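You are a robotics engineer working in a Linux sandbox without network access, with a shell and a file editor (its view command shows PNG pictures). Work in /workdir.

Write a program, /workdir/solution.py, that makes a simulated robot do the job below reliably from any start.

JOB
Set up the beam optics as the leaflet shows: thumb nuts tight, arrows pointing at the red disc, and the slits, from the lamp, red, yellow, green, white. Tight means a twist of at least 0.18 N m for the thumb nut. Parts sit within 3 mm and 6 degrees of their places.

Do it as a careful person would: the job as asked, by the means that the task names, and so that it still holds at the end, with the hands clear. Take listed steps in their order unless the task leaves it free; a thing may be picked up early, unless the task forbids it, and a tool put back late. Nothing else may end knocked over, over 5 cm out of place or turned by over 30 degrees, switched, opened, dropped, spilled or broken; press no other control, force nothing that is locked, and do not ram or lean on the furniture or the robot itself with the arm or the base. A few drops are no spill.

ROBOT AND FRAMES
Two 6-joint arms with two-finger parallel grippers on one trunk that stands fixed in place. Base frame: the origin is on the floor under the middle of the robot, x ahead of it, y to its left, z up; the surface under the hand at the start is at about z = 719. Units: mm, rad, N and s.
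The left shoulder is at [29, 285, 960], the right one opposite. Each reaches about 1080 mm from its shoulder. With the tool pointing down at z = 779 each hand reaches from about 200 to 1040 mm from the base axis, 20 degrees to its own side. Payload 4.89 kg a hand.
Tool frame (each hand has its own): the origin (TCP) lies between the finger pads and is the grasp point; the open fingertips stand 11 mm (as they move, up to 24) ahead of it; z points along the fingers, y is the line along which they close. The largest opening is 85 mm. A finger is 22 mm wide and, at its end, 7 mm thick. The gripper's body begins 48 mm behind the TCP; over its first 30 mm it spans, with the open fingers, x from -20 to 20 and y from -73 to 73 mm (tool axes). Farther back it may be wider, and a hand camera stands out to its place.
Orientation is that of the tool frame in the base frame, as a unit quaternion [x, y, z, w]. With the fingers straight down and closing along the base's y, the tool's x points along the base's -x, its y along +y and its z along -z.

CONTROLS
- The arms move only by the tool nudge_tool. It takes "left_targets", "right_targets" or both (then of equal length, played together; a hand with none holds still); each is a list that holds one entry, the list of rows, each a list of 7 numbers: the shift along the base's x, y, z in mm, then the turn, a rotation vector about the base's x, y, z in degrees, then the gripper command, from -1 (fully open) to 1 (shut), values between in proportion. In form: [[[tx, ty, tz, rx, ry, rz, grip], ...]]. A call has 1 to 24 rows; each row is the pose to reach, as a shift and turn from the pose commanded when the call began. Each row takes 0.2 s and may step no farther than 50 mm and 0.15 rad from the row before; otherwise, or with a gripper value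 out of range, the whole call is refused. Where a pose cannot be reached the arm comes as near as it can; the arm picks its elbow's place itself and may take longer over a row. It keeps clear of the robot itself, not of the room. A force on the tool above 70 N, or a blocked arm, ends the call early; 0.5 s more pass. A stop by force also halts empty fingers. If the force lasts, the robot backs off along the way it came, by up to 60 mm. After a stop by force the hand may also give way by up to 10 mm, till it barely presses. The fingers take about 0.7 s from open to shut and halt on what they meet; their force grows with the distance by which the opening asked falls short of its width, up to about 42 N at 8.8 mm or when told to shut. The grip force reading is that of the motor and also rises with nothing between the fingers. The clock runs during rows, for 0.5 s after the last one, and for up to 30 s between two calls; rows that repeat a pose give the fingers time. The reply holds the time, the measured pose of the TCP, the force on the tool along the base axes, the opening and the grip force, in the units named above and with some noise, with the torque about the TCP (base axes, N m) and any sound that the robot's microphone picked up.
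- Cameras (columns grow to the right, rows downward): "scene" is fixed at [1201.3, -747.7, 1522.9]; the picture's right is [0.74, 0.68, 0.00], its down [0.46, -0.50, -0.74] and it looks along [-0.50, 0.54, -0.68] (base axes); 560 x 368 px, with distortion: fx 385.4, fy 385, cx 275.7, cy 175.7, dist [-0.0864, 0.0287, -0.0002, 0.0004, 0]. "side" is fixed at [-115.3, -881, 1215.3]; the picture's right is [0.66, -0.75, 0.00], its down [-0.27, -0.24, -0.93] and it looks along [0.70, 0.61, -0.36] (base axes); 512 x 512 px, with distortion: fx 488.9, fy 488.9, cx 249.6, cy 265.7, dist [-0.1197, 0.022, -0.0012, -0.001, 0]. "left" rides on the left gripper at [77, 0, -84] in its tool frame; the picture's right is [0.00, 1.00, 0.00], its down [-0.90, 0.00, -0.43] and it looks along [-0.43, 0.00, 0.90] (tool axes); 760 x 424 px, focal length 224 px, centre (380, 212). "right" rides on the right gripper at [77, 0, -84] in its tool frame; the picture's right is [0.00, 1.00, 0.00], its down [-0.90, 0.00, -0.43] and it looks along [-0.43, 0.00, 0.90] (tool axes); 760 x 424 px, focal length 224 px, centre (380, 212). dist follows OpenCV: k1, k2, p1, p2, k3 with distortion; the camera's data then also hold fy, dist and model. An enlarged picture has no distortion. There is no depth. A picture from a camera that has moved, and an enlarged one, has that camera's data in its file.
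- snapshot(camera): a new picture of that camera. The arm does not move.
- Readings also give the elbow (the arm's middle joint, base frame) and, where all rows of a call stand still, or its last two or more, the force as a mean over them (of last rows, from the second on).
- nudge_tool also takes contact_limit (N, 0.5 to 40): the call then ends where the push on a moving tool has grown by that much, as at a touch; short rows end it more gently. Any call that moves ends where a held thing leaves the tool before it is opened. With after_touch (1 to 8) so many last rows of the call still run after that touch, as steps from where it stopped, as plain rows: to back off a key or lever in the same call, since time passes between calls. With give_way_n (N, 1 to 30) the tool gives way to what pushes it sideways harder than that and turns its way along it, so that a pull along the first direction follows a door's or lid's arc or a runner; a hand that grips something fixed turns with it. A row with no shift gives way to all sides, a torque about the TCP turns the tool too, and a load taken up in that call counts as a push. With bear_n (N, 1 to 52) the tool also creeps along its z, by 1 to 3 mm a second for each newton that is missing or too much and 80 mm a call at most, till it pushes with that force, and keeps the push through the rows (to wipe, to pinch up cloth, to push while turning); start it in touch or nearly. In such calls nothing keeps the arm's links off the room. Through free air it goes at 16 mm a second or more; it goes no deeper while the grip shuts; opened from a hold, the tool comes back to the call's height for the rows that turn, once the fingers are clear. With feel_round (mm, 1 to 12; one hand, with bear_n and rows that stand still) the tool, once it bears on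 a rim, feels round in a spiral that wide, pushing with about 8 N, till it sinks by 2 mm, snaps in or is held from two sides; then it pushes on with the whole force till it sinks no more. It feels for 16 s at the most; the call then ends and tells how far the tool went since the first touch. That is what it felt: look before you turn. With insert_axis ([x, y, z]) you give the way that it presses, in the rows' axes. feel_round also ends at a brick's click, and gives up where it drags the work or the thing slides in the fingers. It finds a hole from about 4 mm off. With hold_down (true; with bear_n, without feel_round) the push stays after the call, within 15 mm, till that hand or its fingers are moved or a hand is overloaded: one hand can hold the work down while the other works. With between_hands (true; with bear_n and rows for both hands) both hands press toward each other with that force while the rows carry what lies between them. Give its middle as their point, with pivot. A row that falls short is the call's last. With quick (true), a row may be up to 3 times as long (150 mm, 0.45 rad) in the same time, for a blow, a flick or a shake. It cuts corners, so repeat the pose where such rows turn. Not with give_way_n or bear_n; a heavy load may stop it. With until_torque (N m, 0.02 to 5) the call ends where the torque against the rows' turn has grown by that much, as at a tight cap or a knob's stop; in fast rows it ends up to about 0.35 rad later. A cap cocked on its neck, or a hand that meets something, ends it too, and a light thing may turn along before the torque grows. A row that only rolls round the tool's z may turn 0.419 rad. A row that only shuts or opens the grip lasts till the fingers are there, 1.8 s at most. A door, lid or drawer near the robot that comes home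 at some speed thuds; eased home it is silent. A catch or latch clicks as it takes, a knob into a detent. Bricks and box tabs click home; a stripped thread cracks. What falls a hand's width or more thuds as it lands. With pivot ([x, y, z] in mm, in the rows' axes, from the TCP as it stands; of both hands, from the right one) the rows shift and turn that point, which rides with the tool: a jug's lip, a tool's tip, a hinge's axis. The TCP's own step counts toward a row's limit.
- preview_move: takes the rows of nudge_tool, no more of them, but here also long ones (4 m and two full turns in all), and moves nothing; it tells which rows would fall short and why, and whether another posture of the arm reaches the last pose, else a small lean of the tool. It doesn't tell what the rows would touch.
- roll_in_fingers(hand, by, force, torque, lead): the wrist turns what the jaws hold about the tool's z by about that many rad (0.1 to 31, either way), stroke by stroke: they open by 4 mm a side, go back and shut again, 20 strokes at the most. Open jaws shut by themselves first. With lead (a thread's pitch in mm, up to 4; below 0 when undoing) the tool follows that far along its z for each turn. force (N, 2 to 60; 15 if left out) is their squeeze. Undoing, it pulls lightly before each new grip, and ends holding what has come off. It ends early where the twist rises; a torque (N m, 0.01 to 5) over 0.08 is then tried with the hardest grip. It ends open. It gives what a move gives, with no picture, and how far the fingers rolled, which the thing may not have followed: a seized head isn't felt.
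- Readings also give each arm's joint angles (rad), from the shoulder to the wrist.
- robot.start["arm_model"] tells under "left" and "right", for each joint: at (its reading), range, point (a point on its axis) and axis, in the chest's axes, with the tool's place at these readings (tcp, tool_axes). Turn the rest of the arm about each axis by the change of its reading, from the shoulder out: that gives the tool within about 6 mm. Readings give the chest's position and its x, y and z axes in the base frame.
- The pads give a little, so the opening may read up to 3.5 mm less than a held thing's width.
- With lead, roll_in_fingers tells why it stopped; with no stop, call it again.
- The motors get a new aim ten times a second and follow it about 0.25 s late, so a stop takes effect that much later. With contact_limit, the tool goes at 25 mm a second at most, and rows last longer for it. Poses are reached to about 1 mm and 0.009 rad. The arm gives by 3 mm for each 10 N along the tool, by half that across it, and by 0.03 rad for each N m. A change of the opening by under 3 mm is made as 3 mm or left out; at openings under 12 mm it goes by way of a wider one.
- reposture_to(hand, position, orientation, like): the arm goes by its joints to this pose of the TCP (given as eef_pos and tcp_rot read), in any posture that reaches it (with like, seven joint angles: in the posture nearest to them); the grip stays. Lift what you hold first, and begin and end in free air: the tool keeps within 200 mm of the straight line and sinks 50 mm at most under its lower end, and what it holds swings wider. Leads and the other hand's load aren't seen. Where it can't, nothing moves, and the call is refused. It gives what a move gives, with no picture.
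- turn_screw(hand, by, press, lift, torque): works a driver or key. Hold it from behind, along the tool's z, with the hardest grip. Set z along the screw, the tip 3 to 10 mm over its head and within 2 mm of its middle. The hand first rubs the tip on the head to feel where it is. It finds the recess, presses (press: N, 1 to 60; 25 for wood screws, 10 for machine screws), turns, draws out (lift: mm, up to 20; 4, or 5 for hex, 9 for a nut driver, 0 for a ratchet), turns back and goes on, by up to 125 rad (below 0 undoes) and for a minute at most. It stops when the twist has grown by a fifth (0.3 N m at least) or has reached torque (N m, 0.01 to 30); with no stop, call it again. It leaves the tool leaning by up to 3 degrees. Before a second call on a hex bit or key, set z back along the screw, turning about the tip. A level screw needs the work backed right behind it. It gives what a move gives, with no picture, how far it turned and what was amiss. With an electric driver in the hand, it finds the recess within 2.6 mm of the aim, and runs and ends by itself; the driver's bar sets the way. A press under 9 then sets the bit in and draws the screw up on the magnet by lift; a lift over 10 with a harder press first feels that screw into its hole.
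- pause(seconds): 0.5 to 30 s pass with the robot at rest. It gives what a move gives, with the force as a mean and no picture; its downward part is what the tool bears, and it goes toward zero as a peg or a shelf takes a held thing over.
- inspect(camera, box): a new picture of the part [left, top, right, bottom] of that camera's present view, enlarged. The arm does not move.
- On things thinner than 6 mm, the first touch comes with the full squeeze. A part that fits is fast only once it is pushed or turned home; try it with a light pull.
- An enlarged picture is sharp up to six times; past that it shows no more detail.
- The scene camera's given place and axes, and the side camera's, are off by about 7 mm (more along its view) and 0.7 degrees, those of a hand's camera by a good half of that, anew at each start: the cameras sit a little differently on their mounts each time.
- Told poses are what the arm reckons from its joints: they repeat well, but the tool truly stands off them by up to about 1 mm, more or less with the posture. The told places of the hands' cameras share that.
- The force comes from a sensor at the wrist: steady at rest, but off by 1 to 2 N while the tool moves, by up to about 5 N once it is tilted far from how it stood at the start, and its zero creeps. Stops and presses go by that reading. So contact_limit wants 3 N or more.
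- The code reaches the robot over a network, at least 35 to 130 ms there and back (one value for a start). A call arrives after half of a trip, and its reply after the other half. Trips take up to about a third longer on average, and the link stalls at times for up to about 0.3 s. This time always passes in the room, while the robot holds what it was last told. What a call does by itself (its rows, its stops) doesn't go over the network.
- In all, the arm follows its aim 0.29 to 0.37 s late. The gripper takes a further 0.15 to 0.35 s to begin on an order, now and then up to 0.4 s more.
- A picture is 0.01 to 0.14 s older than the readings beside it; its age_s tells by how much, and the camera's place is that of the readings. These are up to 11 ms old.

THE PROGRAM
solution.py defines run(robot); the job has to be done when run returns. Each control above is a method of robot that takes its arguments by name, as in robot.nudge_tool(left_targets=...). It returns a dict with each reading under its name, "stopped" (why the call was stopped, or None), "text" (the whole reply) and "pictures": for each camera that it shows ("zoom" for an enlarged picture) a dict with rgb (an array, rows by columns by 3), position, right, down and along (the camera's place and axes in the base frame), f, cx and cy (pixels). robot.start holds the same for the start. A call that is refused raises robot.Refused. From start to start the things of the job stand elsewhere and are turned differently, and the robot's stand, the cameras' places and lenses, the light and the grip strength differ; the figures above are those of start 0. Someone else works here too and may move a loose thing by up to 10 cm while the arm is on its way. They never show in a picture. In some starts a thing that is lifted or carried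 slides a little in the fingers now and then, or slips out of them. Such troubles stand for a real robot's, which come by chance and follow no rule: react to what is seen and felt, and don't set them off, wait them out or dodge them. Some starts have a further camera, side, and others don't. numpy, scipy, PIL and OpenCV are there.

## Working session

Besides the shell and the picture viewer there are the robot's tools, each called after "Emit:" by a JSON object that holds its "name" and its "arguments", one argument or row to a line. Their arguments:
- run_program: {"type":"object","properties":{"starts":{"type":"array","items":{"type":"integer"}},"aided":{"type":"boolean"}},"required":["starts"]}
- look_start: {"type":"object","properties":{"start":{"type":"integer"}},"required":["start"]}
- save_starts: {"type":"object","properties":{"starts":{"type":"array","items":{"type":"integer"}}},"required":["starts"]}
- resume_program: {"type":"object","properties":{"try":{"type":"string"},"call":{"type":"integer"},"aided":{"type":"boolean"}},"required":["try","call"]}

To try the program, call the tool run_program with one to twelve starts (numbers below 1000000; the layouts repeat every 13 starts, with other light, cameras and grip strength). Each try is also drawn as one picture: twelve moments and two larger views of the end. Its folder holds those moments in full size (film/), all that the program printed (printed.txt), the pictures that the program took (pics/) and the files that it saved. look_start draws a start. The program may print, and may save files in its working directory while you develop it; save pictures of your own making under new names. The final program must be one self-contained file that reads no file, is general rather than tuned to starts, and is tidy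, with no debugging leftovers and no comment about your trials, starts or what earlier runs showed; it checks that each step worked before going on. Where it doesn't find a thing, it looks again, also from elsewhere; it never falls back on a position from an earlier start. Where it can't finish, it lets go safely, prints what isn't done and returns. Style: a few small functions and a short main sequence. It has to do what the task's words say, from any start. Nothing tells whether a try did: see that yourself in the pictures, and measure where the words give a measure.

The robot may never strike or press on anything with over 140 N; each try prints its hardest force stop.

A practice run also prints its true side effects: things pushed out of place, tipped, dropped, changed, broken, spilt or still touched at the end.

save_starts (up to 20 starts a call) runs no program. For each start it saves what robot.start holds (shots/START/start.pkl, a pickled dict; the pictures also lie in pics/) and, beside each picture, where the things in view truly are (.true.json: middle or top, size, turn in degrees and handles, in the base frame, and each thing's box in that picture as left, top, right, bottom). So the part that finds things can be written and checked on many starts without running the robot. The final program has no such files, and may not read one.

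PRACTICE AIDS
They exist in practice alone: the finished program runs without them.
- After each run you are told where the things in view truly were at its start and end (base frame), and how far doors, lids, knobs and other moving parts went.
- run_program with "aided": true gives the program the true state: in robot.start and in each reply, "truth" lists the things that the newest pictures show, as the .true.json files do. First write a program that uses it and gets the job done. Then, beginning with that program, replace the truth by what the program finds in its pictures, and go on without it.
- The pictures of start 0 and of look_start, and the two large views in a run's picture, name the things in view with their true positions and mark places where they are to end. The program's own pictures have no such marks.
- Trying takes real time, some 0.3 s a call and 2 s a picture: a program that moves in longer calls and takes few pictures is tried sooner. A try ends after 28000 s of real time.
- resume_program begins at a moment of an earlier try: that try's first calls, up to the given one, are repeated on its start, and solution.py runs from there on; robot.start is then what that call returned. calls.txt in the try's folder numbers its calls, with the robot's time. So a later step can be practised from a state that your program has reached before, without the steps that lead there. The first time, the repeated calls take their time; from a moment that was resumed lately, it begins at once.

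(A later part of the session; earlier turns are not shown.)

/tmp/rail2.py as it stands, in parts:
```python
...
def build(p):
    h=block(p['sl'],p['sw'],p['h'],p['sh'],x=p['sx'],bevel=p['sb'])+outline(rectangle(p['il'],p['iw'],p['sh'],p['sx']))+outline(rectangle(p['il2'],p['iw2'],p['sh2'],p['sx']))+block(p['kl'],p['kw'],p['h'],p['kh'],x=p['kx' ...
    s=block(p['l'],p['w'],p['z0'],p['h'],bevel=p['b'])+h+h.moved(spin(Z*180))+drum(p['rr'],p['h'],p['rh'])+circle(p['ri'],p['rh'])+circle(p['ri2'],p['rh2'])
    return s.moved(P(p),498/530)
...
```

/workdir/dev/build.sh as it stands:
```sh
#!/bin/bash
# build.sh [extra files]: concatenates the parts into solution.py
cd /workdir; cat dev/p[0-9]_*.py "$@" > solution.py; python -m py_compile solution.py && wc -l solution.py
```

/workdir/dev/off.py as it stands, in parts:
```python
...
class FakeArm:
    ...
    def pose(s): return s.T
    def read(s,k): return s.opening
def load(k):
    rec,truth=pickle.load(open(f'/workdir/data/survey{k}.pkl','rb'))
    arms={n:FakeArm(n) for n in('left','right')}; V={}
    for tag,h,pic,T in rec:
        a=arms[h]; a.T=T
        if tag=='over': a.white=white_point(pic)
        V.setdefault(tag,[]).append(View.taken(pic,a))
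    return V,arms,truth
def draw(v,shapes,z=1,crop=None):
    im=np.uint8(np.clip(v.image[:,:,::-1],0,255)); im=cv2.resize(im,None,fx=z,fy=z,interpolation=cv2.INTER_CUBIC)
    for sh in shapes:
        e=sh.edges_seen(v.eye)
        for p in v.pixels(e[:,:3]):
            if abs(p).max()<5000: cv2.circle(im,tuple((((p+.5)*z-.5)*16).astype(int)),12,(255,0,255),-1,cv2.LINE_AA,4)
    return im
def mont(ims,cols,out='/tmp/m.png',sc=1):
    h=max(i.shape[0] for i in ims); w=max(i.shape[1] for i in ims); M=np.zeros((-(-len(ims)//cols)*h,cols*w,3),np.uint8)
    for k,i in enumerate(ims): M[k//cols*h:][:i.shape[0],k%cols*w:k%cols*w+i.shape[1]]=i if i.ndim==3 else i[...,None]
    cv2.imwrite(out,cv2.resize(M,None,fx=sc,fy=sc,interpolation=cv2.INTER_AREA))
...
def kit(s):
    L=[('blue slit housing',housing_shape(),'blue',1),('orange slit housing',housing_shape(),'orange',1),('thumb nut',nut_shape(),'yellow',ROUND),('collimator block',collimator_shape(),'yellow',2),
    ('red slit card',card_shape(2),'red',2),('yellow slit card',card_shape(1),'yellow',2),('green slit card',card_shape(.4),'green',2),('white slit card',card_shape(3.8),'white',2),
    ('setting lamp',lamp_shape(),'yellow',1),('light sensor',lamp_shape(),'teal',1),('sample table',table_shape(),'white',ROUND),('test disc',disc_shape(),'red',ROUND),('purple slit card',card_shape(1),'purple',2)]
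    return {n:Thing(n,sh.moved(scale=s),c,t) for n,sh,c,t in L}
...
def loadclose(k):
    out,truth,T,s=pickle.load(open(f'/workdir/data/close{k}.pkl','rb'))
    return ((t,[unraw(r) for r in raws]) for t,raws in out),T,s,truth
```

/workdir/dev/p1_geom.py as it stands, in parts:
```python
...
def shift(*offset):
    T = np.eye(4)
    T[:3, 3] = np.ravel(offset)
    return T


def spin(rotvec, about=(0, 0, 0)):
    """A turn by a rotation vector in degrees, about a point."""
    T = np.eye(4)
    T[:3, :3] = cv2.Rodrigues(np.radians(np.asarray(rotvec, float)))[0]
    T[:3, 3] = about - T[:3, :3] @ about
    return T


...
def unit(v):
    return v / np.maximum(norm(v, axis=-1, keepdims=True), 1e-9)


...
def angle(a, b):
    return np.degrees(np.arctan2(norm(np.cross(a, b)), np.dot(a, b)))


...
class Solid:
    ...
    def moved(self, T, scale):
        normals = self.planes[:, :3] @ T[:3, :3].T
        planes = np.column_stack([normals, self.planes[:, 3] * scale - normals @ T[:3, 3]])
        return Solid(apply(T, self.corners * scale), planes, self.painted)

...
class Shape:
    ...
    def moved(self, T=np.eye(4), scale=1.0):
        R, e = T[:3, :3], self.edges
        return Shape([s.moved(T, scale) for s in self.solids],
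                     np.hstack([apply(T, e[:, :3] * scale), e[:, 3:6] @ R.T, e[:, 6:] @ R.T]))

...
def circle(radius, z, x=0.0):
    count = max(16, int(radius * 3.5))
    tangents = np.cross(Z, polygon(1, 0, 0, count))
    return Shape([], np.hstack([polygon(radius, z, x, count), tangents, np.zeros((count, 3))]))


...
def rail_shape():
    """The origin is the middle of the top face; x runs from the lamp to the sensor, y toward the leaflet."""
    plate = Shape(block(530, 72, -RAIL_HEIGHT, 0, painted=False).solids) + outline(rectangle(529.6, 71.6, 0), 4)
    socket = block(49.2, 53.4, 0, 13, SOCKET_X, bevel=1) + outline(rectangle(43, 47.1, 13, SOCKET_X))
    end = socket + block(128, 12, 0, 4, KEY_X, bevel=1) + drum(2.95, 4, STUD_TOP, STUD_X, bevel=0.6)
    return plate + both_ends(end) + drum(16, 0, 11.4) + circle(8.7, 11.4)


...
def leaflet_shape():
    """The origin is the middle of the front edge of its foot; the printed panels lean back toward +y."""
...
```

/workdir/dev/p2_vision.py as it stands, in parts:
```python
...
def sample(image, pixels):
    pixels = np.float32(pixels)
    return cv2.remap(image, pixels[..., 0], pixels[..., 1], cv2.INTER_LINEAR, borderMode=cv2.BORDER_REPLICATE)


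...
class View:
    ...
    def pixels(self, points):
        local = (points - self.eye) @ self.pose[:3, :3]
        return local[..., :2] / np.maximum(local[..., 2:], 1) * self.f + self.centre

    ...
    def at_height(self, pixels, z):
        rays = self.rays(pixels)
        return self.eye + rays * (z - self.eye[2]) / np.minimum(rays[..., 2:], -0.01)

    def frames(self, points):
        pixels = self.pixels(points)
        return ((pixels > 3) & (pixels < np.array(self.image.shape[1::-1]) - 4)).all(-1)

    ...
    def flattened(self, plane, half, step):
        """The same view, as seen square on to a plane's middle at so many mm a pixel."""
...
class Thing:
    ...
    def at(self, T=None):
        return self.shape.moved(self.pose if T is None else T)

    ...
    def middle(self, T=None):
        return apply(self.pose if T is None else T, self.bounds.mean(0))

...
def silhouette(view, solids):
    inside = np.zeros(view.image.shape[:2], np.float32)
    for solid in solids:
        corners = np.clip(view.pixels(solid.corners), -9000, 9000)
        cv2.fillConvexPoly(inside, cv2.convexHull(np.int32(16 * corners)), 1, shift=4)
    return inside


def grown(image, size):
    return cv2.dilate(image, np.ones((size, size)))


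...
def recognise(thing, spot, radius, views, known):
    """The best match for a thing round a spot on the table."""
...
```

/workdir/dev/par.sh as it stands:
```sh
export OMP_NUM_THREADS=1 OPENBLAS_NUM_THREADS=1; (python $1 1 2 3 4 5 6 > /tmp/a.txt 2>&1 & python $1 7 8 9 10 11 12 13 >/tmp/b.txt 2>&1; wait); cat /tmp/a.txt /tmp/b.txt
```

Emit:
{"name": "run_program", "arguments": {
  "starts": [14,15,16,18,20,21,22,23,24],
  "aided": true
}}

```text
start 14: the program ran to its end; ended at 318 s after 169 calls; force stops 0; side effects: none; picture: runs/009_start14/film.png
truly, at the start (base frame, mm): optics rail middle [871.0, 178.0, 735.0], turned -83.0 degrees; blue slit housing middle [539.0, 391.0, 736.0], turned -126.0 degrees; collimator block middle [619.0, 136.0, 736.0], turned -67.0 degrees; orange slit housing middle [639.0, -14.0, 741.0], turned 111.0 degrees; collimator block middle [807.0, 50.0, 736.0], turned 31.0 degrees; green slit card middle [932.0, -367.0, 718.0], turned 179.0 degrees; red slit card middle [944.0, -283.0, 718.0], turned -150.0 degrees; white slit card middle [638.0, -256.0, 722.0], turned -30.0 degrees; yellow slit card middle [506.0, -228.0, 718.0], turned -28.0 degrees; setting lamp middle [836.0, 645.0, 742.0], turned 60.0 degrees; light sensor middle [790.0, -54.0, 742.0], turned 148.0 degrees; sample table middle [1019.0, -48.0, 724.0], turned 60.0 degrees; test disc middle [972.0, 514.0, 727.0], turned 108.0 degrees; thumb nut middle [704.0, 262.0, 733.0], turned 7.0 degrees; thumb nut middle [736.0, 157.0, 723.0], turned 137.0 degrees; parts board middle [675.0, 359.0, 717.0], turned -88.0 degrees
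truly, at the end (base frame, mm): optics rail middle [871.0, 178.0, 735.0], turned -83.0 degrees; blue slit housing middle [539.0, 391.0, 736.0], turned -126.0 degrees; collimator block middle [619.0, 136.0, 736.0], turned -67.0 degrees; orange slit housing middle [639.0, -14.0, 741.0], turned 111.0 degrees; collimator block middle [807.0, 50.0, 736.0], turned 31.0 degrees; green slit card middle [932.0, -367.0, 718.0], turned 179.0 degrees; red slit card middle [944.0, -283.0, 718.0], turned -150.0 degrees; white slit card middle [638.0, -256.0, 722.0], turned -30.0 degrees; yellow slit card middle [506.0, -228.0, 718.0], turned -28.0 degrees; setting lamp middle [836.0, 645.0, 742.0], turned 60.0 degrees; light sensor middle [790.0, -54.0, 742.0], turned 148.0 degrees; sample table middle [1019.0, -48.0, 724.0], turned 60.0 degrees; test disc middle [972.0, 514.0, 727.0], turned 108.0 degrees; thumb nut middle [704.0, 262.0, 733.0], turned 7.0 degrees; thumb nut middle [736.0, 157.0, 723.0], turned 137.0 degrees; purple slit card middle [774.0, -343.0, 744.0], turned -11.0 degrees
leaflet [2. 2. 3.] -3 26 129

start 15: the program ran to its end; ended at 327 s after 168 calls; force stops 0; side effects: none; picture: runs/009_start15/film.png
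truly, at the start (base frame, mm): optics rail middle [742.0, -126.0, 735.0], turned -93.0 degrees; blue slit housing middle [664.0, 247.0, 746.0], turned 99.0 degrees; collimator block middle [834.0, 155.0, 737.0], turned 11.0 degrees; orange slit housing middle [596.0, -226.0, 741.0], turned -175.0 degrees; collimator block middle [451.0, -267.0, 737.0], turned -169.0 degrees; green slit card middle [481.0, -644.0, 717.0], turned -117.0 degrees; red slit card middle [487.0, -340.0, 720.0], turned 41.0 degrees; white slit card middle [842.0, -404.0, 717.0], turned -172.0 degrees; yellow slit card middle [489.0, -435.0, 720.0], turned 12.0 degrees; setting lamp middle [772.0, 311.0, 743.0], turned -86.0 degrees; light sensor middle [854.0, -525.0, 743.0], turned 87.0 degrees; sample table middle [932.0, -529.0, 724.0], turned -9.0 degrees; test disc middle [924.0, 294.0, 717.0], turned 45.0 degrees; thumb nut middle [585.0, 53.0, 732.0], turned 25.0 degrees; thumb nut middle [647.0, -349.0, 723.0], turned 177.0 degrees; parts board middle [556.0, -423.0, 716.0], turned -93.0 degrees
truly, at the end (base frame, mm): optics rail middle [742.0, -126.0, 735.0], turned -93.0 degrees; blue slit housing middle [664.0, 247.0, 746.0], turned 99.0 degrees; collimator block middle [834.0, 155.0, 737.0], turned 11.0 degrees; orange slit housing middle [596.0, -226.0, 741.0], turned -175.0 degrees; collimator block middle [451.0, -267.0, 737.0], turned -169.0 degrees; green slit card middle [481.0, -644.0, 717.0], turned -117.0 degrees; red slit card middle [487.0, -340.0, 720.0], turned 41.0 degrees; white slit card middle [842.0, -404.0, 717.0], turned -172.0 degrees; yellow slit card middle [489.0, -435.0, 720.0], turned 12.0 degrees; setting lamp middle [772.0, 311.0, 743.0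], turned -86.0 degrees; light sensor middle [854.0, -525.0, 743.0], turned 87.0 degrees; sample table middle [932.0, -529.0, 724.0], turned -9.0 degrees; test disc middle [924.0, 294.0, 717.0], turned 45.0 degrees; thumb nut middle [585.0, 53.0, 732.0], turned 25.0 degrees; thumb nut middle [647.0, -349.0, 723.0], turned 177.0 degrees; purple slit card middle [650.0, -662.0, 745.0], turned -11.0 degrees
leaflet [0. 0. 3.] -3 27 147 [purple slit card 0.50 e1 t-1]

start 16: the program ran to its end; ended at 311 s after 170 calls; force stops 0; side effects: none; picture: runs/009_start16/film.png
truly, at the start (base frame, mm): optics rail middle [862.0, -112.0, 743.0], turned -95.0 degrees; blue slit housing middle [701.0, -97.0, 743.0], turned 45.0 degrees; collimator block middle [585.0, -191.0, 744.0], turned -94.0 degrees; orange slit housing middle [756.0, -268.0, 750.0], turned 101.0 degrees; collimator block middle [598.0, -100.0, 744.0], turned -124.0 degrees; green slit card middle [570.0, -560.0, 726.0], turned -29.0 degrees; red slit card middle [495.0, -233.0, 726.0], turned 7.0 degrees; white slit card middle [830.0, -572.0, 726.0], turned 98.0 degrees; yellow slit card middle [840.0, -678.0, 726.0], turned 37.0 degrees; setting lamp middle [886.0, 218.0, 759.0], turned 160.0 degrees; light sensor middle [551.0, -478.0, 750.0], turned -135.0 degrees; sample table middle [971.0, -530.0, 732.0], turned 73.0 degrees; test disc middle [984.0, 166.0, 726.0], turned -35.0 degrees; thumb nut middle [773.0, 10.0, 731.0], turned 165.0 degrees; thumb nut middle [509.0, -368.0, 731.0], turned -126.0 degrees; parts board middle [688.0, -375.0, 725.0], turned -96.0 degrees
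truly, at the end (base frame, mm): optics rail middle [862.0, -112.0, 743.0], turned -95.0 degrees; blue slit housing middle [701.0, -97.0, 743.0], turned 45.0 degrees; collimator block middle [585.0, -191.0, 744.0], turned -94.0 degrees; orange slit housing middle [756.0, -268.0, 750.0], turned 101.0 degrees; collimator block middle [598.0, -100.0, 744.0], turned -124.0 degrees; green slit card middle [570.0, -560.0, 726.0], turned -29.0 degrees; red slit card middle [495.0, -233.0, 726.0], turned 7.0 degrees; white slit card middle [830.0, -572.0, 726.0], turned 98.0 degrees; yellow slit card middle [840.0, -678.0, 726.0], turned 37.0 degrees; setting lamp middle [886.0, 218.0, 759.0], turned 160.0 degrees; light sensor middle [551.0, -478.0, 750.0], turned -135.0 degrees; sample table middle [971.0, -530.0, 732.0], turned 73.0 degrees; test disc middle [984.0, 166.0, 726.0], turned -35.0 degrees; thumb nut middle [773.0, 10.0, 731.0], turned 165.0 degrees; thumb nut middle [509.0, -368.0, 731.0], turned -126.0 degrees; purple slit card middle [707.0, -597.0, 751.0], turned -4.0 degrees
leaflet [1. 1. 3.] -2 27 108 [white slit card 0.50 e145 t17]

start 18: the program ran to its end; ended at 344 s after 171 calls; force stops 0; side effects: none; picture: runs/009_start18/film.png
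truly, at the start (base frame, mm): optics rail middle [907.0, 79.0, 743.0], turned -85.0 degrees; blue slit housing middle [759.0, 536.0, 743.0], turned 167.0 degrees; collimator block middle [979.0, 311.0, 744.0], turned -57.0 degrees; orange slit housing middle [521.0, -208.0, 743.0], turned 66.0 degrees; collimator block middle [668.0, -361.0, 744.0], turned 33.0 degrees; green slit card middle [1016.0, -362.0, 726.0], turned -122.0 degrees; red slit card middle [968.0, -470.0, 726.0], turned 33.0 degrees; white slit card middle [776.0, -363.0, 726.0], turned -146.0 degrees; yellow slit card middle [920.0, -501.0, 726.0], turned 94.0 degrees; setting lamp middle [737.0, 385.0, 755.0], turned -17.0 degrees; light sensor middle [880.0, -235.0, 767.0], turned -137.0 degrees; sample table middle [1109.0, -342.0, 732.0], turned 132.0 degrees; test disc middle [986.0, 451.0, 735.0], turned 174.0 degrees; thumb nut middle [684.0, 226.0, 741.0], turned -176.0 degrees; thumb nut middle [799.0, -102.0, 731.0], turned -168.0 degrees; parts board middle [680.0, 317.0, 725.0], turned -77.0 degrees
truly, at the end (base frame, mm): optics rail middle [907.0, 79.0, 743.0], turned -85.0 degrees; blue slit housing middle [759.0, 536.0, 743.0], turned 167.0 degrees; collimator block middle [979.0, 311.0, 744.0], turned -57.0 degrees; orange slit housing middle [521.0, -208.0, 743.0], turned 66.0 degrees; collimator block middle [668.0, -361.0, 744.0], turned 33.0 degrees; green slit card middle [1016.0, -362.0, 726.0], turned -122.0 degrees; red slit card middle [968.0, -470.0, 726.0], turned 33.0 degrees; white slit card middle [776.0, -363.0, 726.0], turned -146.0 degrees; yellow slit card middle [920.0, -501.0, 726.0], turned 94.0 degrees; setting lamp middle [737.0, 385.0, 755.0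], turned -17.0 degrees; light sensor middle [880.0, -235.0, 767.0], turned -137.0 degrees; sample table middle [1109.0, -342.0, 732.0], turned 132.0 degrees; test disc middle [986.0, 451.0, 735.0], turned 174.0 degrees; thumb nut middle [684.0, 226.0, 741.0], turned -176.0 degrees; thumb nut middle [799.0, -102.0, 731.0], turned -168.0 degrees; purple slit card middle [807.0, -462.0, 752.0], turned 4.0 degrees
leaflet [ 1. -1.  3.] -2 27 119 [green slit card 0.59 e1 t0]

start 20: the program ran to its end; ended at 327 s after 170 calls; force stops 0; side effects: none; picture: runs/009_start20/film.png
truly, at the start (base frame, mm): optics rail middle [839.0, 64.0, 737.0], turned -82.0 degrees; blue slit housing middle [476.0, 317.0, 745.0], turned 51.0 degrees; collimator block middle [561.0, 444.0, 738.0], turned 46.0 degrees; orange slit housing middle [955.0, -434.0, 737.0], turned -82.0 degrees; collimator block middle [761.0, 35.0, 738.0], turned -96.0 degrees; green slit card middle [538.0, -235.0, 721.0], turned 119.0 degrees; red slit card middle [699.0, -509.0, 721.0], turned 3.0 degrees; white slit card middle [755.0, -44.0, 721.0], turned -17.0 degrees; yellow slit card middle [989.0, -177.0, 721.0], turned -116.0 degrees; setting lamp middle [718.0, 560.0, 744.0], turned 32.0 degrees; light sensor middle [641.0, -265.0, 755.0], turned 24.0 degrees; sample table middle [759.0, -345.0, 728.0], turned -43.0 degrees; test disc middle [867.0, 470.0, 726.0], turned 67.0 degrees; thumb nut middle [624.0, 208.0, 736.0], turned 9.0 degrees; thumb nut middle [633.0, -21.0, 727.0], turned 4.0 degrees; purple slit card middle [739.0, -440.0, 746.0], turned 0.0 degrees
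truly, at the end (base frame, mm): optics rail middle [839.0, 64.0, 737.0], turned -82.0 degrees; blue slit housing middle [476.0, 317.0, 745.0], turned 51.0 degrees; collimator block middle [561.0, 444.0, 738.0], turned 46.0 degrees; orange slit housing middle [955.0, -434.0, 737.0], turned -82.0 degrees; collimator block middle [761.0, 35.0, 738.0], turned -96.0 degrees; green slit card middle [538.0, -235.0, 721.0], turned 119.0 degrees; red slit card middle [699.0, -509.0, 721.0], turned 3.0 degrees; white slit card middle [755.0, -44.0, 721.0], turned -17.0 degrees; yellow slit card middle [989.0, -177.0, 721.0], turned -116.0 degrees; setting lamp middle [718.0, 560.0, 744.0], turned 32.0 degrees; light sensor middle [641.0, -265.0, 755.0], turned 24.0 degrees; sample table middle [759.0, -345.0, 728.0], turned -43.0 degrees; test disc middle [867.0, 470.0, 726.0], turned 67.0 degrees; thumb nut middle [624.0, 208.0, 736.0], turned 9.0 degrees; thumb nut middle [633.0, -21.0, 727.0], turned 4.0 degrees; purple slit card middle [739.0, -440.0, 746.0], turned 0.0 degrees
leaflet [-4.  2.  4.] 0 27 101 [purple slit card 0.56 e0 t2][thumb nut 0.51 e1 t1]

start 21: the program ran to its end; ended at 310 s after 169 calls; force stops 0; side effects: none; picture: runs/009_start21/film.png
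truly, at the start (base frame, mm): optics rail middle [898.0, -108.0, 743.0], turned -90.0 degrees; blue slit housing middle [680.0, -39.0, 743.0], turned -9.0 degrees; collimator block middle [816.0, -174.0, 744.0], turned -52.0 degrees; orange slit housing middle [719.0, -422.0, 753.0], turned -155.0 degrees; collimator block middle [648.0, 77.0, 744.0], turned 17.0 degrees; green slit card middle [694.0, -655.0, 724.0], turned 143.0 degrees; red slit card middle [809.0, -280.0, 728.0], turned -120.0 degrees; white slit card middle [998.0, -612.0, 724.0], turned 171.0 degrees; yellow slit card middle [603.0, -620.0, 724.0], turned 79.0 degrees; setting lamp middle [906.0, 256.0, 761.0], turned 37.0 degrees; light sensor middle [904.0, -509.0, 768.0], turned 31.0 degrees; sample table middle [553.0, -515.0, 731.0], turned 79.0 degrees; test disc middle [935.0, 357.0, 724.0], turned -158.0 degrees; thumb nut middle [784.0, -25.0, 730.0], turned -97.0 degrees; thumb nut middle [674.0, -123.0, 730.0], turned 102.0 degrees; parts board middle [751.0, -391.0, 723.0], turned -89.0 degrees
truly, at the end (base frame, mm): optics rail middle [898.0, -108.0, 743.0], turned -90.0 degrees; blue slit housing middle [680.0, -39.0, 743.0], turned -9.0 degrees; collimator block middle [816.0, -174.0, 744.0], turned -52.0 degrees; orange slit housing middle [719.0, -422.0, 753.0], turned -155.0 degrees; collimator block middle [648.0, 77.0, 744.0], turned 17.0 degrees; green slit card middle [694.0, -655.0, 724.0], turned 143.0 degrees; red slit card middle [809.0, -280.0, 728.0], turned -120.0 degrees; white slit card middle [998.0, -612.0, 724.0], turned 171.0 degrees; yellow slit card middle [603.0, -620.0, 724.0], turned 79.0 degrees; setting lamp middle [906.0, 256.0, 761.0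], turned 37.0 degrees; light sensor middle [904.0, -509.0, 768.0], turned 31.0 degrees; sample table middle [553.0, -515.0, 731.0], turned 79.0 degrees; test disc middle [935.0, 357.0, 724.0], turned -158.0 degrees; thumb nut middle [784.0, -25.0, 730.0], turned -97.0 degrees; thumb nut middle [674.0, -123.0, 730.0], turned 102.0 degrees; purple slit card middle [805.0, -610.0, 753.0], turned 1.0 degrees
leaflet [-2. -3.  3.] 1 27 115

start 22: the program ran to its end; ended at 325 s after 173 calls; force stops 0; side effects: none; picture: runs/009_start22/film.png
truly, at the start (base frame, mm): optics rail middle [865.0, 136.0, 743.0], turned -88.0 degrees; blue slit housing middle [609.0, 379.0, 753.0], turned -42.0 degrees; collimator block middle [732.0, 232.0, 744.0], turned 130.0 degrees; orange slit housing middle [679.0, -259.0, 753.0], turned 110.0 degrees; collimator block middle [677.0, 160.0, 744.0], turned 88.0 degrees; green slit card middle [578.0, -180.0, 726.0], turned 86.0 degrees; red slit card middle [757.0, -462.0, 726.0], turned -167.0 degrees; white slit card middle [601.0, -373.0, 726.0], turned -129.0 degrees; yellow slit card middle [494.0, -200.0, 726.0], turned 22.0 degrees; setting lamp middle [936.0, 598.0, 750.0], turned -153.0 degrees; light sensor middle [791.0, -22.0, 750.0], turned -118.0 degrees; sample table middle [1091.0, -221.0, 732.0], turned -128.0 degrees; test disc middle [1057.0, 408.0, 726.0], turned -108.0 degrees; thumb nut middle [755.0, 313.0, 731.0], turned 72.0 degrees; thumb nut middle [737.0, 129.0, 731.0], turned -55.0 degrees; parts board middle [611.0, 386.0, 725.0], turned -100.0 degrees
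truly, at the end (base frame, mm): optics rail middle [865.0, 136.0, 743.0], turned -88.0 degrees; blue slit housing middle [609.0, 379.0, 753.0], turned -42.0 degrees; collimator block middle [732.0, 232.0, 744.0], turned 130.0 degrees; orange slit housing middle [679.0, -259.0, 753.0], turned 110.0 degrees; collimator block middle [677.0, 160.0, 744.0], turned 88.0 degrees; green slit card middle [578.0, -180.0, 726.0], turned 86.0 degrees; red slit card middle [757.0, -462.0, 726.0], turned -167.0 degrees; white slit card middle [601.0, -373.0, 726.0], turned -129.0 degrees; yellow slit card middle [494.0, -200.0, 726.0], turned 22.0 degrees; setting lamp middle [936.0, 598.0, 750.0], turned -153.0 degrees; light sensor middle [791.0, -22.0, 750.0], turned -118.0 degrees; sample table middle [1091.0, -221.0, 732.0], turned -128.0 degrees; test disc middle [1057.0, 408.0, 726.0], turned -108.0 degrees; thumb nut middle [755.0, 313.0, 731.0], turned 72.0 degrees; thumb nut middle [737.0, 129.0, 731.0], turned -55.0 degrees; purple slit card middle [761.0, -396.0, 752.0], turned 2.0 degrees
leaflet [-1. -3.  4.] -3 27 133 [purple slit card 0.55 e2 t2]

start 23: the program ran to its end; ended at 334 s after 174 calls; force stops 0; side effects: none; picture: runs/009_start23/film.png
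truly, at the start (base frame, mm): optics rail middle [886.0, 104.0, 744.0], turned -87.0 degrees; blue slit housing middle [503.0, 286.0, 745.0], turned 110.0 degrees; collimator block middle [853.0, 429.0, 755.0], turned 71.0 degrees; orange slit housing middle [650.0, 110.0, 745.0], turned -142.0 degrees; collimator block middle [696.0, -264.0, 756.0], turned -18.0 degrees; green slit card middle [823.0, -454.0, 726.0], turned -160.0 degrees; red slit card middle [762.0, -321.0, 726.0], turned -79.0 degrees; white slit card middle [524.0, -327.0, 726.0], turned 115.0 degrees; yellow slit card middle [1035.0, -203.0, 726.0], turned -12.0 degrees; setting lamp middle [770.0, 571.0, 752.0], turned -121.0 degrees; light sensor middle [822.0, -128.0, 743.0], turned 165.0 degrees; sample table middle [963.0, -364.0, 733.0], turned 176.0 degrees; test disc middle [1029.0, 443.0, 726.0], turned 130.0 degrees; thumb nut middle [603.0, 484.0, 741.0], turned -43.0 degrees; thumb nut middle [777.0, -115.0, 731.0], turned -79.0 degrees; parts board middle [673.0, -153.0, 725.0], turned -71.0 degrees
truly, at the end (base frame, mm): optics rail middle [886.0, 104.0, 744.0], turned -87.0 degrees; blue slit housing middle [503.0, 286.0, 745.0], turned 110.0 degrees; collimator block middle [853.0, 429.0, 755.0], turned 71.0 degrees; orange slit housing middle [650.0, 110.0, 745.0], turned -142.0 degrees; collimator block middle [696.0, -264.0, 756.0], turned -18.0 degrees; green slit card middle [823.0, -454.0, 726.0], turned -160.0 degrees; red slit card middle [762.0, -321.0, 726.0], turned -79.0 degrees; white slit card middle [524.0, -327.0, 726.0], turned 115.0 degrees; yellow slit card middle [1035.0, -203.0, 726.0], turned -12.0 degrees; setting lamp middle [770.0, 571.0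, 752.0], turned -121.0 degrees; light sensor middle [822.0, -128.0, 743.0], turned 165.0 degrees; sample table middle [963.0, -364.0, 733.0], turned 176.0 degrees; test disc middle [1029.0, 443.0, 726.0], turned 130.0 degrees; thumb nut middle [603.0, 484.0, 741.0], turned -43.0 degrees; thumb nut middle [777.0, -115.0, 731.0], turned -79.0 degrees; purple slit card middle [773.0, -394.0, 754.0], turned 1.0 degrees
leaflet [ 0. -2.  2.] -3 28 104

start 24: the program ran to its end; ended at 335 s after 171 calls; force stops 0; side effects: none; picture: runs/009_start24/film.png
truly, at the start (base frame, mm): optics rail middle [888.0, 38.0, 744.0], turned -85.0 degrees; blue slit housing middle [717.0, 20.0, 744.0], turned 102.0 degrees; collimator block middle [775.0, 70.0, 745.0], turned -156.0 degrees; orange slit housing middle [555.0, -161.0, 744.0], turned 73.0 degrees; collimator block middle [795.0, -81.0, 745.0], turned -110.0 degrees; green slit card middle [572.0, -444.0, 726.0], turned -101.0 degrees; red slit card middle [529.0, -309.0, 726.0], turned 180.0 degrees; white slit card middle [1020.0, -352.0, 726.0], turned -102.0 degrees; yellow slit card middle [905.0, -395.0, 726.0], turned -65.0 degrees; setting lamp middle [782.0, 359.0, 752.0], turned 89.0 degrees; light sensor middle [785.0, -266.0, 758.0], turned 66.0 degrees; sample table middle [1048.0, -220.0, 733.0], turned -162.0 degrees; test disc middle [911.0, 398.0, 736.0], turned 4.0 degrees; thumb nut middle [677.0, 239.0, 741.0], turned 66.0 degrees; thumb nut middle [635.0, -2.0, 731.0], turned -106.0 degrees; parts board middle [640.0, 270.0, 725.0], turned -74.0 degrees
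truly, at the end (base frame, mm): optics rail middle [888.0, 38.0, 744.0], turned -85.0 degrees; blue slit housing middle [717.0, 20.0, 744.0], turned 102.0 degrees; collimator block middle [775.0, 70.0, 745.0], turned -156.0 degrees; orange slit housing middle [555.0, -161.0, 744.0], turned 73.0 degrees; collimator block middle [795.0, -81.0, 745.0], turned -110.0 degrees; green slit card middle [572.0, -444.0, 726.0], turned -101.0 degrees; red slit card middle [529.0, -309.0, 726.0], turned 180.0 degrees; white slit card middle [1020.0, -352.0, 726.0], turned -102.0 degrees; yellow slit card middle [905.0, -395.0, 726.0], turned -65.0 degrees; setting lamp middle [782.0, 359.0, 752.0], turned 89.0 degrees; light sensor middle [785.0, -266.0, 758.0], turned 66.0 degrees; sample table middle [1048.0, -220.0, 733.0], turned -162.0 degrees; test disc middle [911.0, 398.0, 736.0], turned 4.0 degrees; thumb nut middle [677.0, 239.0, 741.0], turned 66.0 degrees; thumb nut middle [635.0, -2.0, 731.0], turned -106.0 degrees; purple slit card middle [819.0, -479.0, 754.0], turned 10.0 degrees
leaflet [0. 3. 1.] -2 27 117 [white slit card 0.73 e4 t0]
```

```bash
cd /workdir && for k in 14 15 16 18 20 21 22 23 24; do mv runs/009_start$k/close.pkl data/close$k.pkl;  mv runs/009_start$k/tiles.pkl data/tiles$k.pkl; done; df -h /workdir | tail -1
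cat > dev/t_close.py <<'E'
__name__='x'
exec(open('/workdir/dev/off.py').read())
def leaflet_from(truth):
    L=[t for t in truth if t['name']=='leaflet'][0]; q=L['size'][0]/420
    return leaflet_shape().moved(shift(*L['centre'][:2],L['foot_top_z'][0]+4)@spin(L['yaw']*Z)@shift(0,-96.5*q,0),q)
for k in map(int,sys.argv[1:]):
    k+=11
    if not os.path.exists(f'data/close{k}.pkl'): continue
    D,T,s,truth=loadclose(k); K=kit(s); tz=T[2,3]-21.5*s; known=rail_shape().moved(T,s)+leaflet_from(truth); o=''; res=[]; t0=time.time(); E=[]
    for t,vs in D:
        if 'purple' in t['name']: res.append(None); continue
        th=K[t['name']]; m=recognise(th,np.array([*t['centre'][:2],tz])+(5,5,0),30,vs[:3],known); res.append(m.pose)
        if m.pose is None: o+=f"[{t['name']} none]"; continue
        e=th.middle(m.pose)-t['centre']; dt=angle(m.pose[:3,2],Z)-t['tilt']; E.append(e)
        if norm(e)>2.5 or abs(dt)>2.5 or m.likeness<.75: o+=f"[{t['name']} {m.likeness:.2f} e{e.round(1)} t{dt:.0f}] "
    print(k,round(time.time()-t0),np.mean(E,0),np.std(E,0),o); pickle.dump(res,open(f'/tmp/poses{k}.pkl','wb'))
E
bash dev/par.sh dev/t_close.py
```

```text
/dev/vda        252G  3.1G   79G   4% /
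12 16 [ 0.12 -0.56 -0.07] [0.5  0.3  0.57] 
13 15 [ 0.37 -0.02 -0.02] [0.34 0.43 0.38] 
14 16 [0.12 0.29 0.08] [0.34 0.78 0.44] [red slit card 0.75 e[-0.4  0.9  0.1] t-0] 
15 15 [-0.24 -0.02 -0.54] [0.71 0.72 0.76] [blue slit housing 0.92 e[-1.2 -1.6 -1.8] t0] 
16 15 [ 0.13 -0.42 -0.25] [0.34 0.3  0.28] 
18 16 [-0.13 -0.03 -0.13] [0.43 0.38 0.43] 
20 16 [-0.21  0.21 -0.05] [0.25 0.57 0.41] 
21 15 [ 0.19 -0.34 -0.17] [0.49 0.81 0.45] 
22 14 [ 0.15 -0.02 -0.47] [0.33 0.62 0.53] 
23 15 [-0.15  0.15 -0.22] [0.23 0.58 0.4 ] 
24 18 [-0.41 -0.02 -1.44] [0.3  0.75 0.85] [sample table 0.85 e[-0.6 -1.3 -3.4] t2] [white slit card 0.89 e[-0.2 -0.5 -2.6] t0] 
```

```bash
cd /workdir && cat >> dev/p2_vision.py <<'E'


def ridges(views, spot, half, known):
    """Points on the edges of whatever else stands round a spot, at the height where the views agree on them."""
    flat = views[0].flattened(shift(spot), half, 1)
    grid, levels = np.indices(flat.image.shape[:2]).T, spot[2] + np.arange(-6, 76, 1.5)
    open_views = [np.dstack([np.log(view.image + 20), 1 - grown(silhouette(view, known.solids + view.hand.solids), 9)])
                  for view in views]

    def slopes(view, layers, points):
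        seen = cv2.GaussianBlur(sample(layers, view.pixels(points)), (0, 0), 0.8)
        slope = np.dstack(np.gradient(seen[..., :3], axis=(0, 1)))
        return slope / np.hypot(norm(slope, axis=2, keepdims=True), 0.03), (seen[..., 3] > 0.99) & view.frames(points)
    own, in_sight = slopes(views[0], open_views[0], flat.at_height(grid, spot[2]))
    votes = []
    for z in levels:
        others = [slopes(view, layers, flat.at_height(grid, z)) for view, layers in zip(views[1:], open_views[1:])]
        mismatch = sum(np.where(seen, ((own - slope) ** 2).sum(2), 0.5 * (own ** 2).sum(2)) for slope, seen in others)
        votes.append(cv2.GaussianBlur(mismatch * in_sight, (0, 0), 3) * (1 + (z - spot[2]) / 100))
    energy = cv2.GaussianBlur((own ** 2).sum(2) * in_sight, (0, 0), 3)
    sure = in_sight & (norm(flat.strokes, axis=2) > 0.8) & (np.min(votes, axis=0) < 0.9 * energy)
    sure &= np.min(votes, axis=0) < 0.6 * np.median(votes, axis=0)
    return flat.at_height(grid[sure], levels[np.argmin(votes, axis=0)[sure], None])
E
cat > dev/t_rel.py <<'E'
exec(open('/workdir/dev/t_close.py').read().split('for k in map')[0])
ims=[]
for k in map(int,sys.argv[1:]):
    D,T,s,truth=loadclose(k); K=kit(s); tz=T[2,3]-21.5*s; P=pickle.load(open(f'/tmp/poses{k}.pkl','rb'))
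    for (t,vs),G in zip(D,P):
        if G is None or not any(w in t['name'] for w in ('card','disc','table')): continue
        th=K[t['name']]; spot=np.array([*t['centre'][:2],tz]); t0=time.time()
        known=rail_shape().moved(T,s)+leaflet_from(truth)+th.at(G)
        p=ridges(vs[:3],spot,th.radius+40,known); dt=time.time()-t0
        if len(p)<5: continue
        f=vs[0].flattened(shift(spot),80,.6); im=draw(f,[]); h=p[:,2]-tz
        col=cv2.applyColorMap(np.uint8(np.clip(h*255/40,0,255))[None],cv2.COLORMAP_JET)[0]
        for q,c in zip(f.pixels(p),col): cv2.circle(im,tuple(q.round().astype(int)),1,c.tolist(),-1)
        cv2.putText(im,f'{k} {np.percentile(h,[10,50,90,100]).round()} {dt:.1f}s',(2,12),0,.45,(0,0,0),1); ims.append(im)
mont(ims[:35],7)
E
python dev/t_rel.py 13 14 15 16 18 20 22 23
```

```text
(no output)
```

View /tmp/m.png

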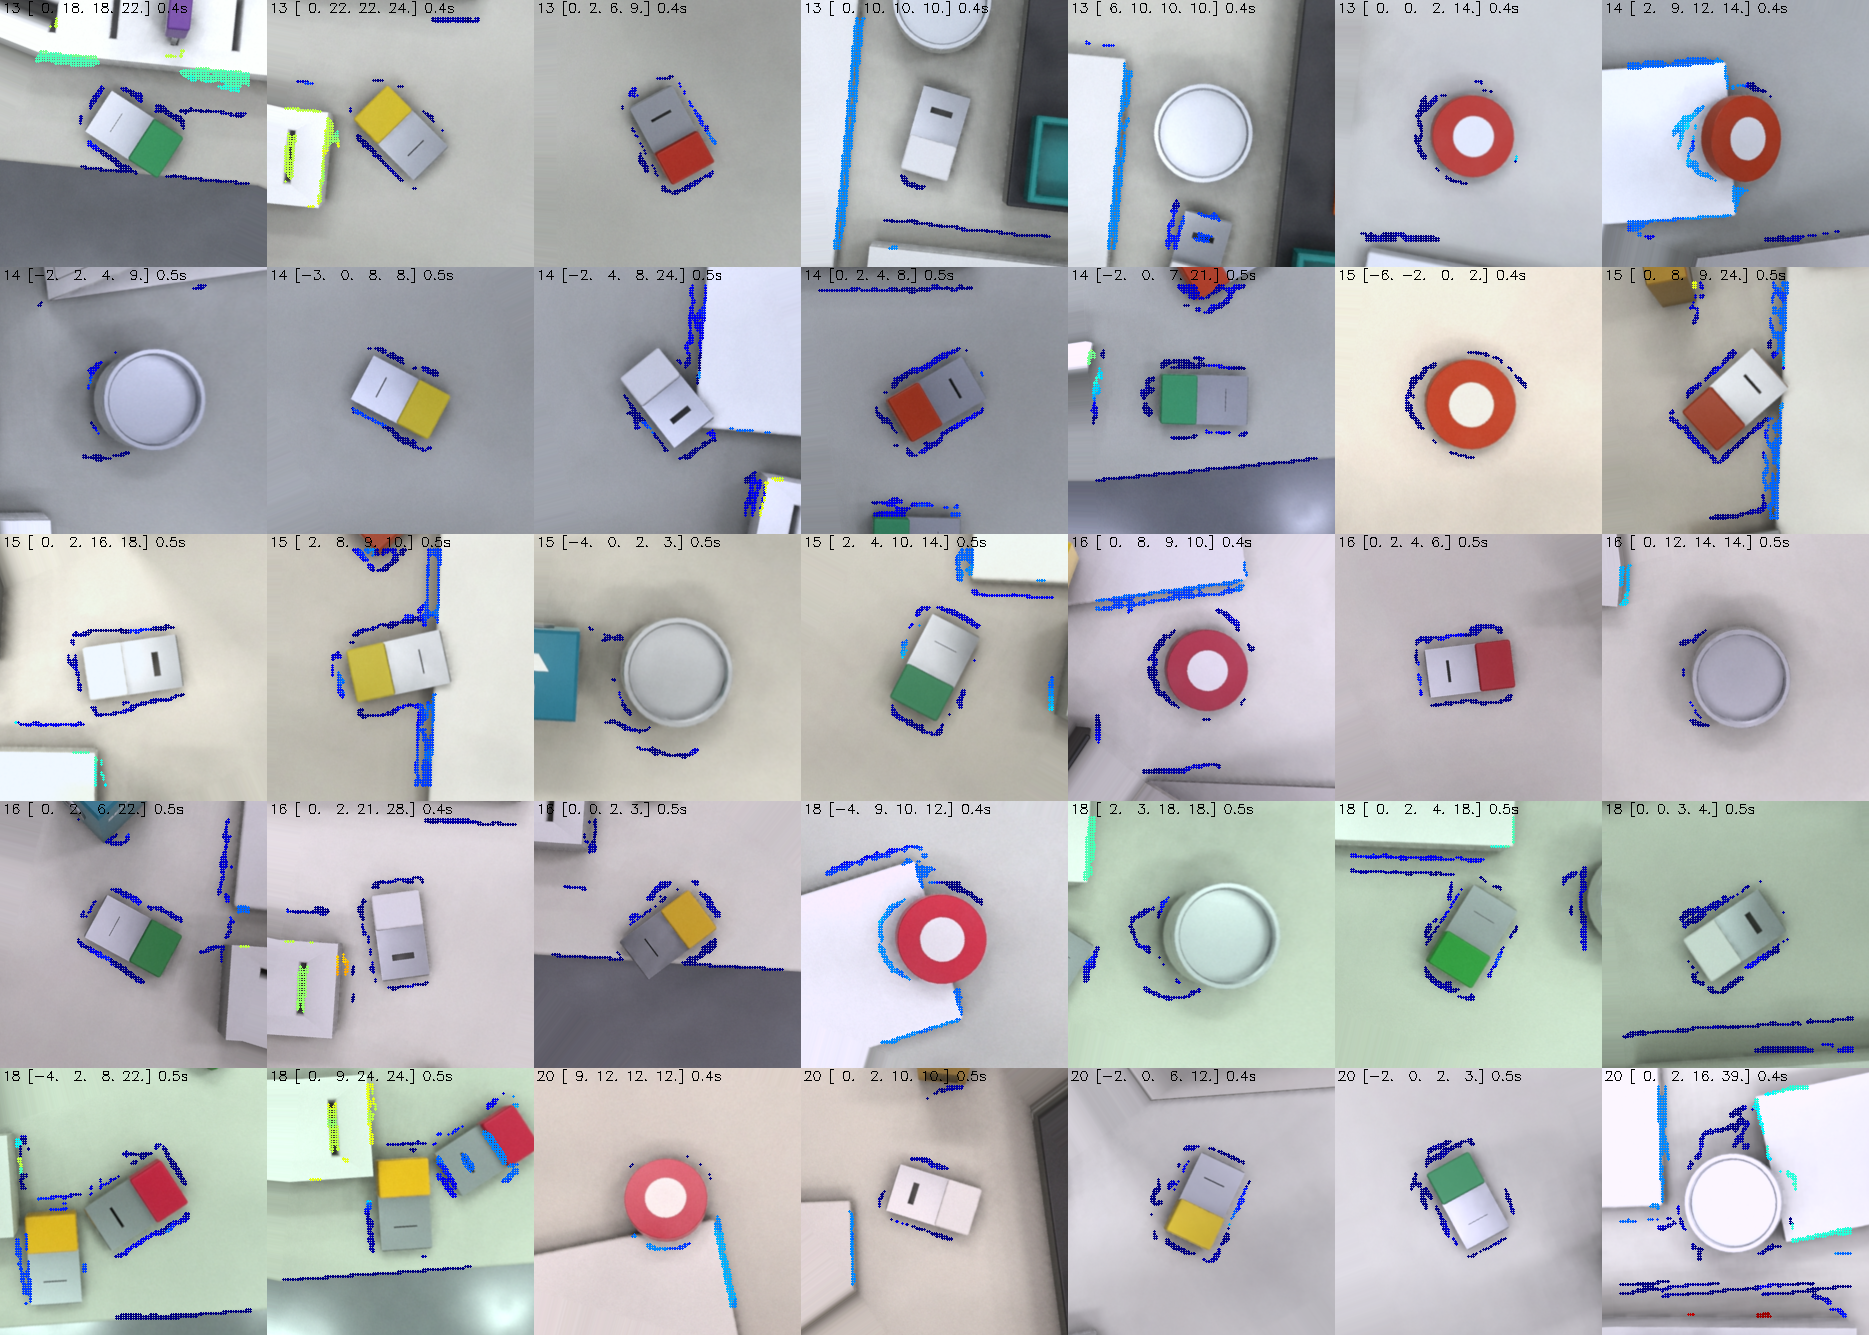

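```bash
cd /workdir && python - <<'E'
s=open('dev/p2_vision.py').read()
s=s[:s.index('def ridges(')]+'''def ridges(views, spot, half, known):
    """Points on the sharp edges of whatever else stands round a spot, at the height where the views agree."""
    def steps(view, points, across):
        """How sharply it gets brighter across some points, and how bright it is there."""
        grey = np.log(view.image.mean(2) + 10)
        far_low, low, high, far_high = (sample(grey, view.pixels(points + k * across)) for k in (-2.4, -0.8, 0.8, 2.4))
        covered = sample(grown(silhouette(view, known.solids + view.hand.solids), 11), view.pixels(points)) > 0
        usual = np.median(sample(grey, view.pixels(ground[::8, ::8])))
        return (high - low - (far_high - far_low) / 3) * (view.frames(points) & ~covered), far_high - usual
    flat = views[0].flattened(shift(spot), half, 1)
    ground = flat.at_height(np.indices(flat.image.shape[:2]).T, spot[2])
    dy, dx = np.gradient(cv2.GaussianBlur(flat.image.mean(2), (0, 0), 0.7))
    thin = cv2.Canny(np.int16(20 * dx), np.int16(20 * dy), 30, 60, L2gradient=True) > 0
    thin[0, 0] = True
    levels, across = spot[2] + np.arange(-5.0, 76), unit(np.dstack([dx, -dy, 0 * dx])[thin])
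    points = flat.at_height(np.argwhere(thin)[:, None, ::-1], levels[:, None])
    (sharp, bright), *others = (steps(view, points, across[:, None]) for view in views)
    votes = np.mean([np.sqrt(np.clip(s / np.maximum(sharp, 0.02), 0, 1)) * np.exp(-((b - bright) / 0.2) ** 2)
                     for s, b in others], axis=0)
    points, votes, across = (a[sharp[:, 5] > 0.03] for a in (points, votes, across))
    gaps = points[:, None, 5] - points[:, 5]
    in_line = (norm(gaps, axis=2) < 15) & (abs((gaps * across).sum(2)) < 1.5) & (across @ across.T > 0.95)
    pooled = in_line @ votes / np.maximum(in_line.sum(1, keepdims=True), 12)
    return points[np.arange(len(points)), (pooled - levels / 400).argmax(1)][pooled.max(1) > 0.35]
'''
open('dev/p2_vision.py','w').write(s)
E
python dev/t_rel.py 13 14 15 16 18 20 22 23
```

```text
(no output)
```

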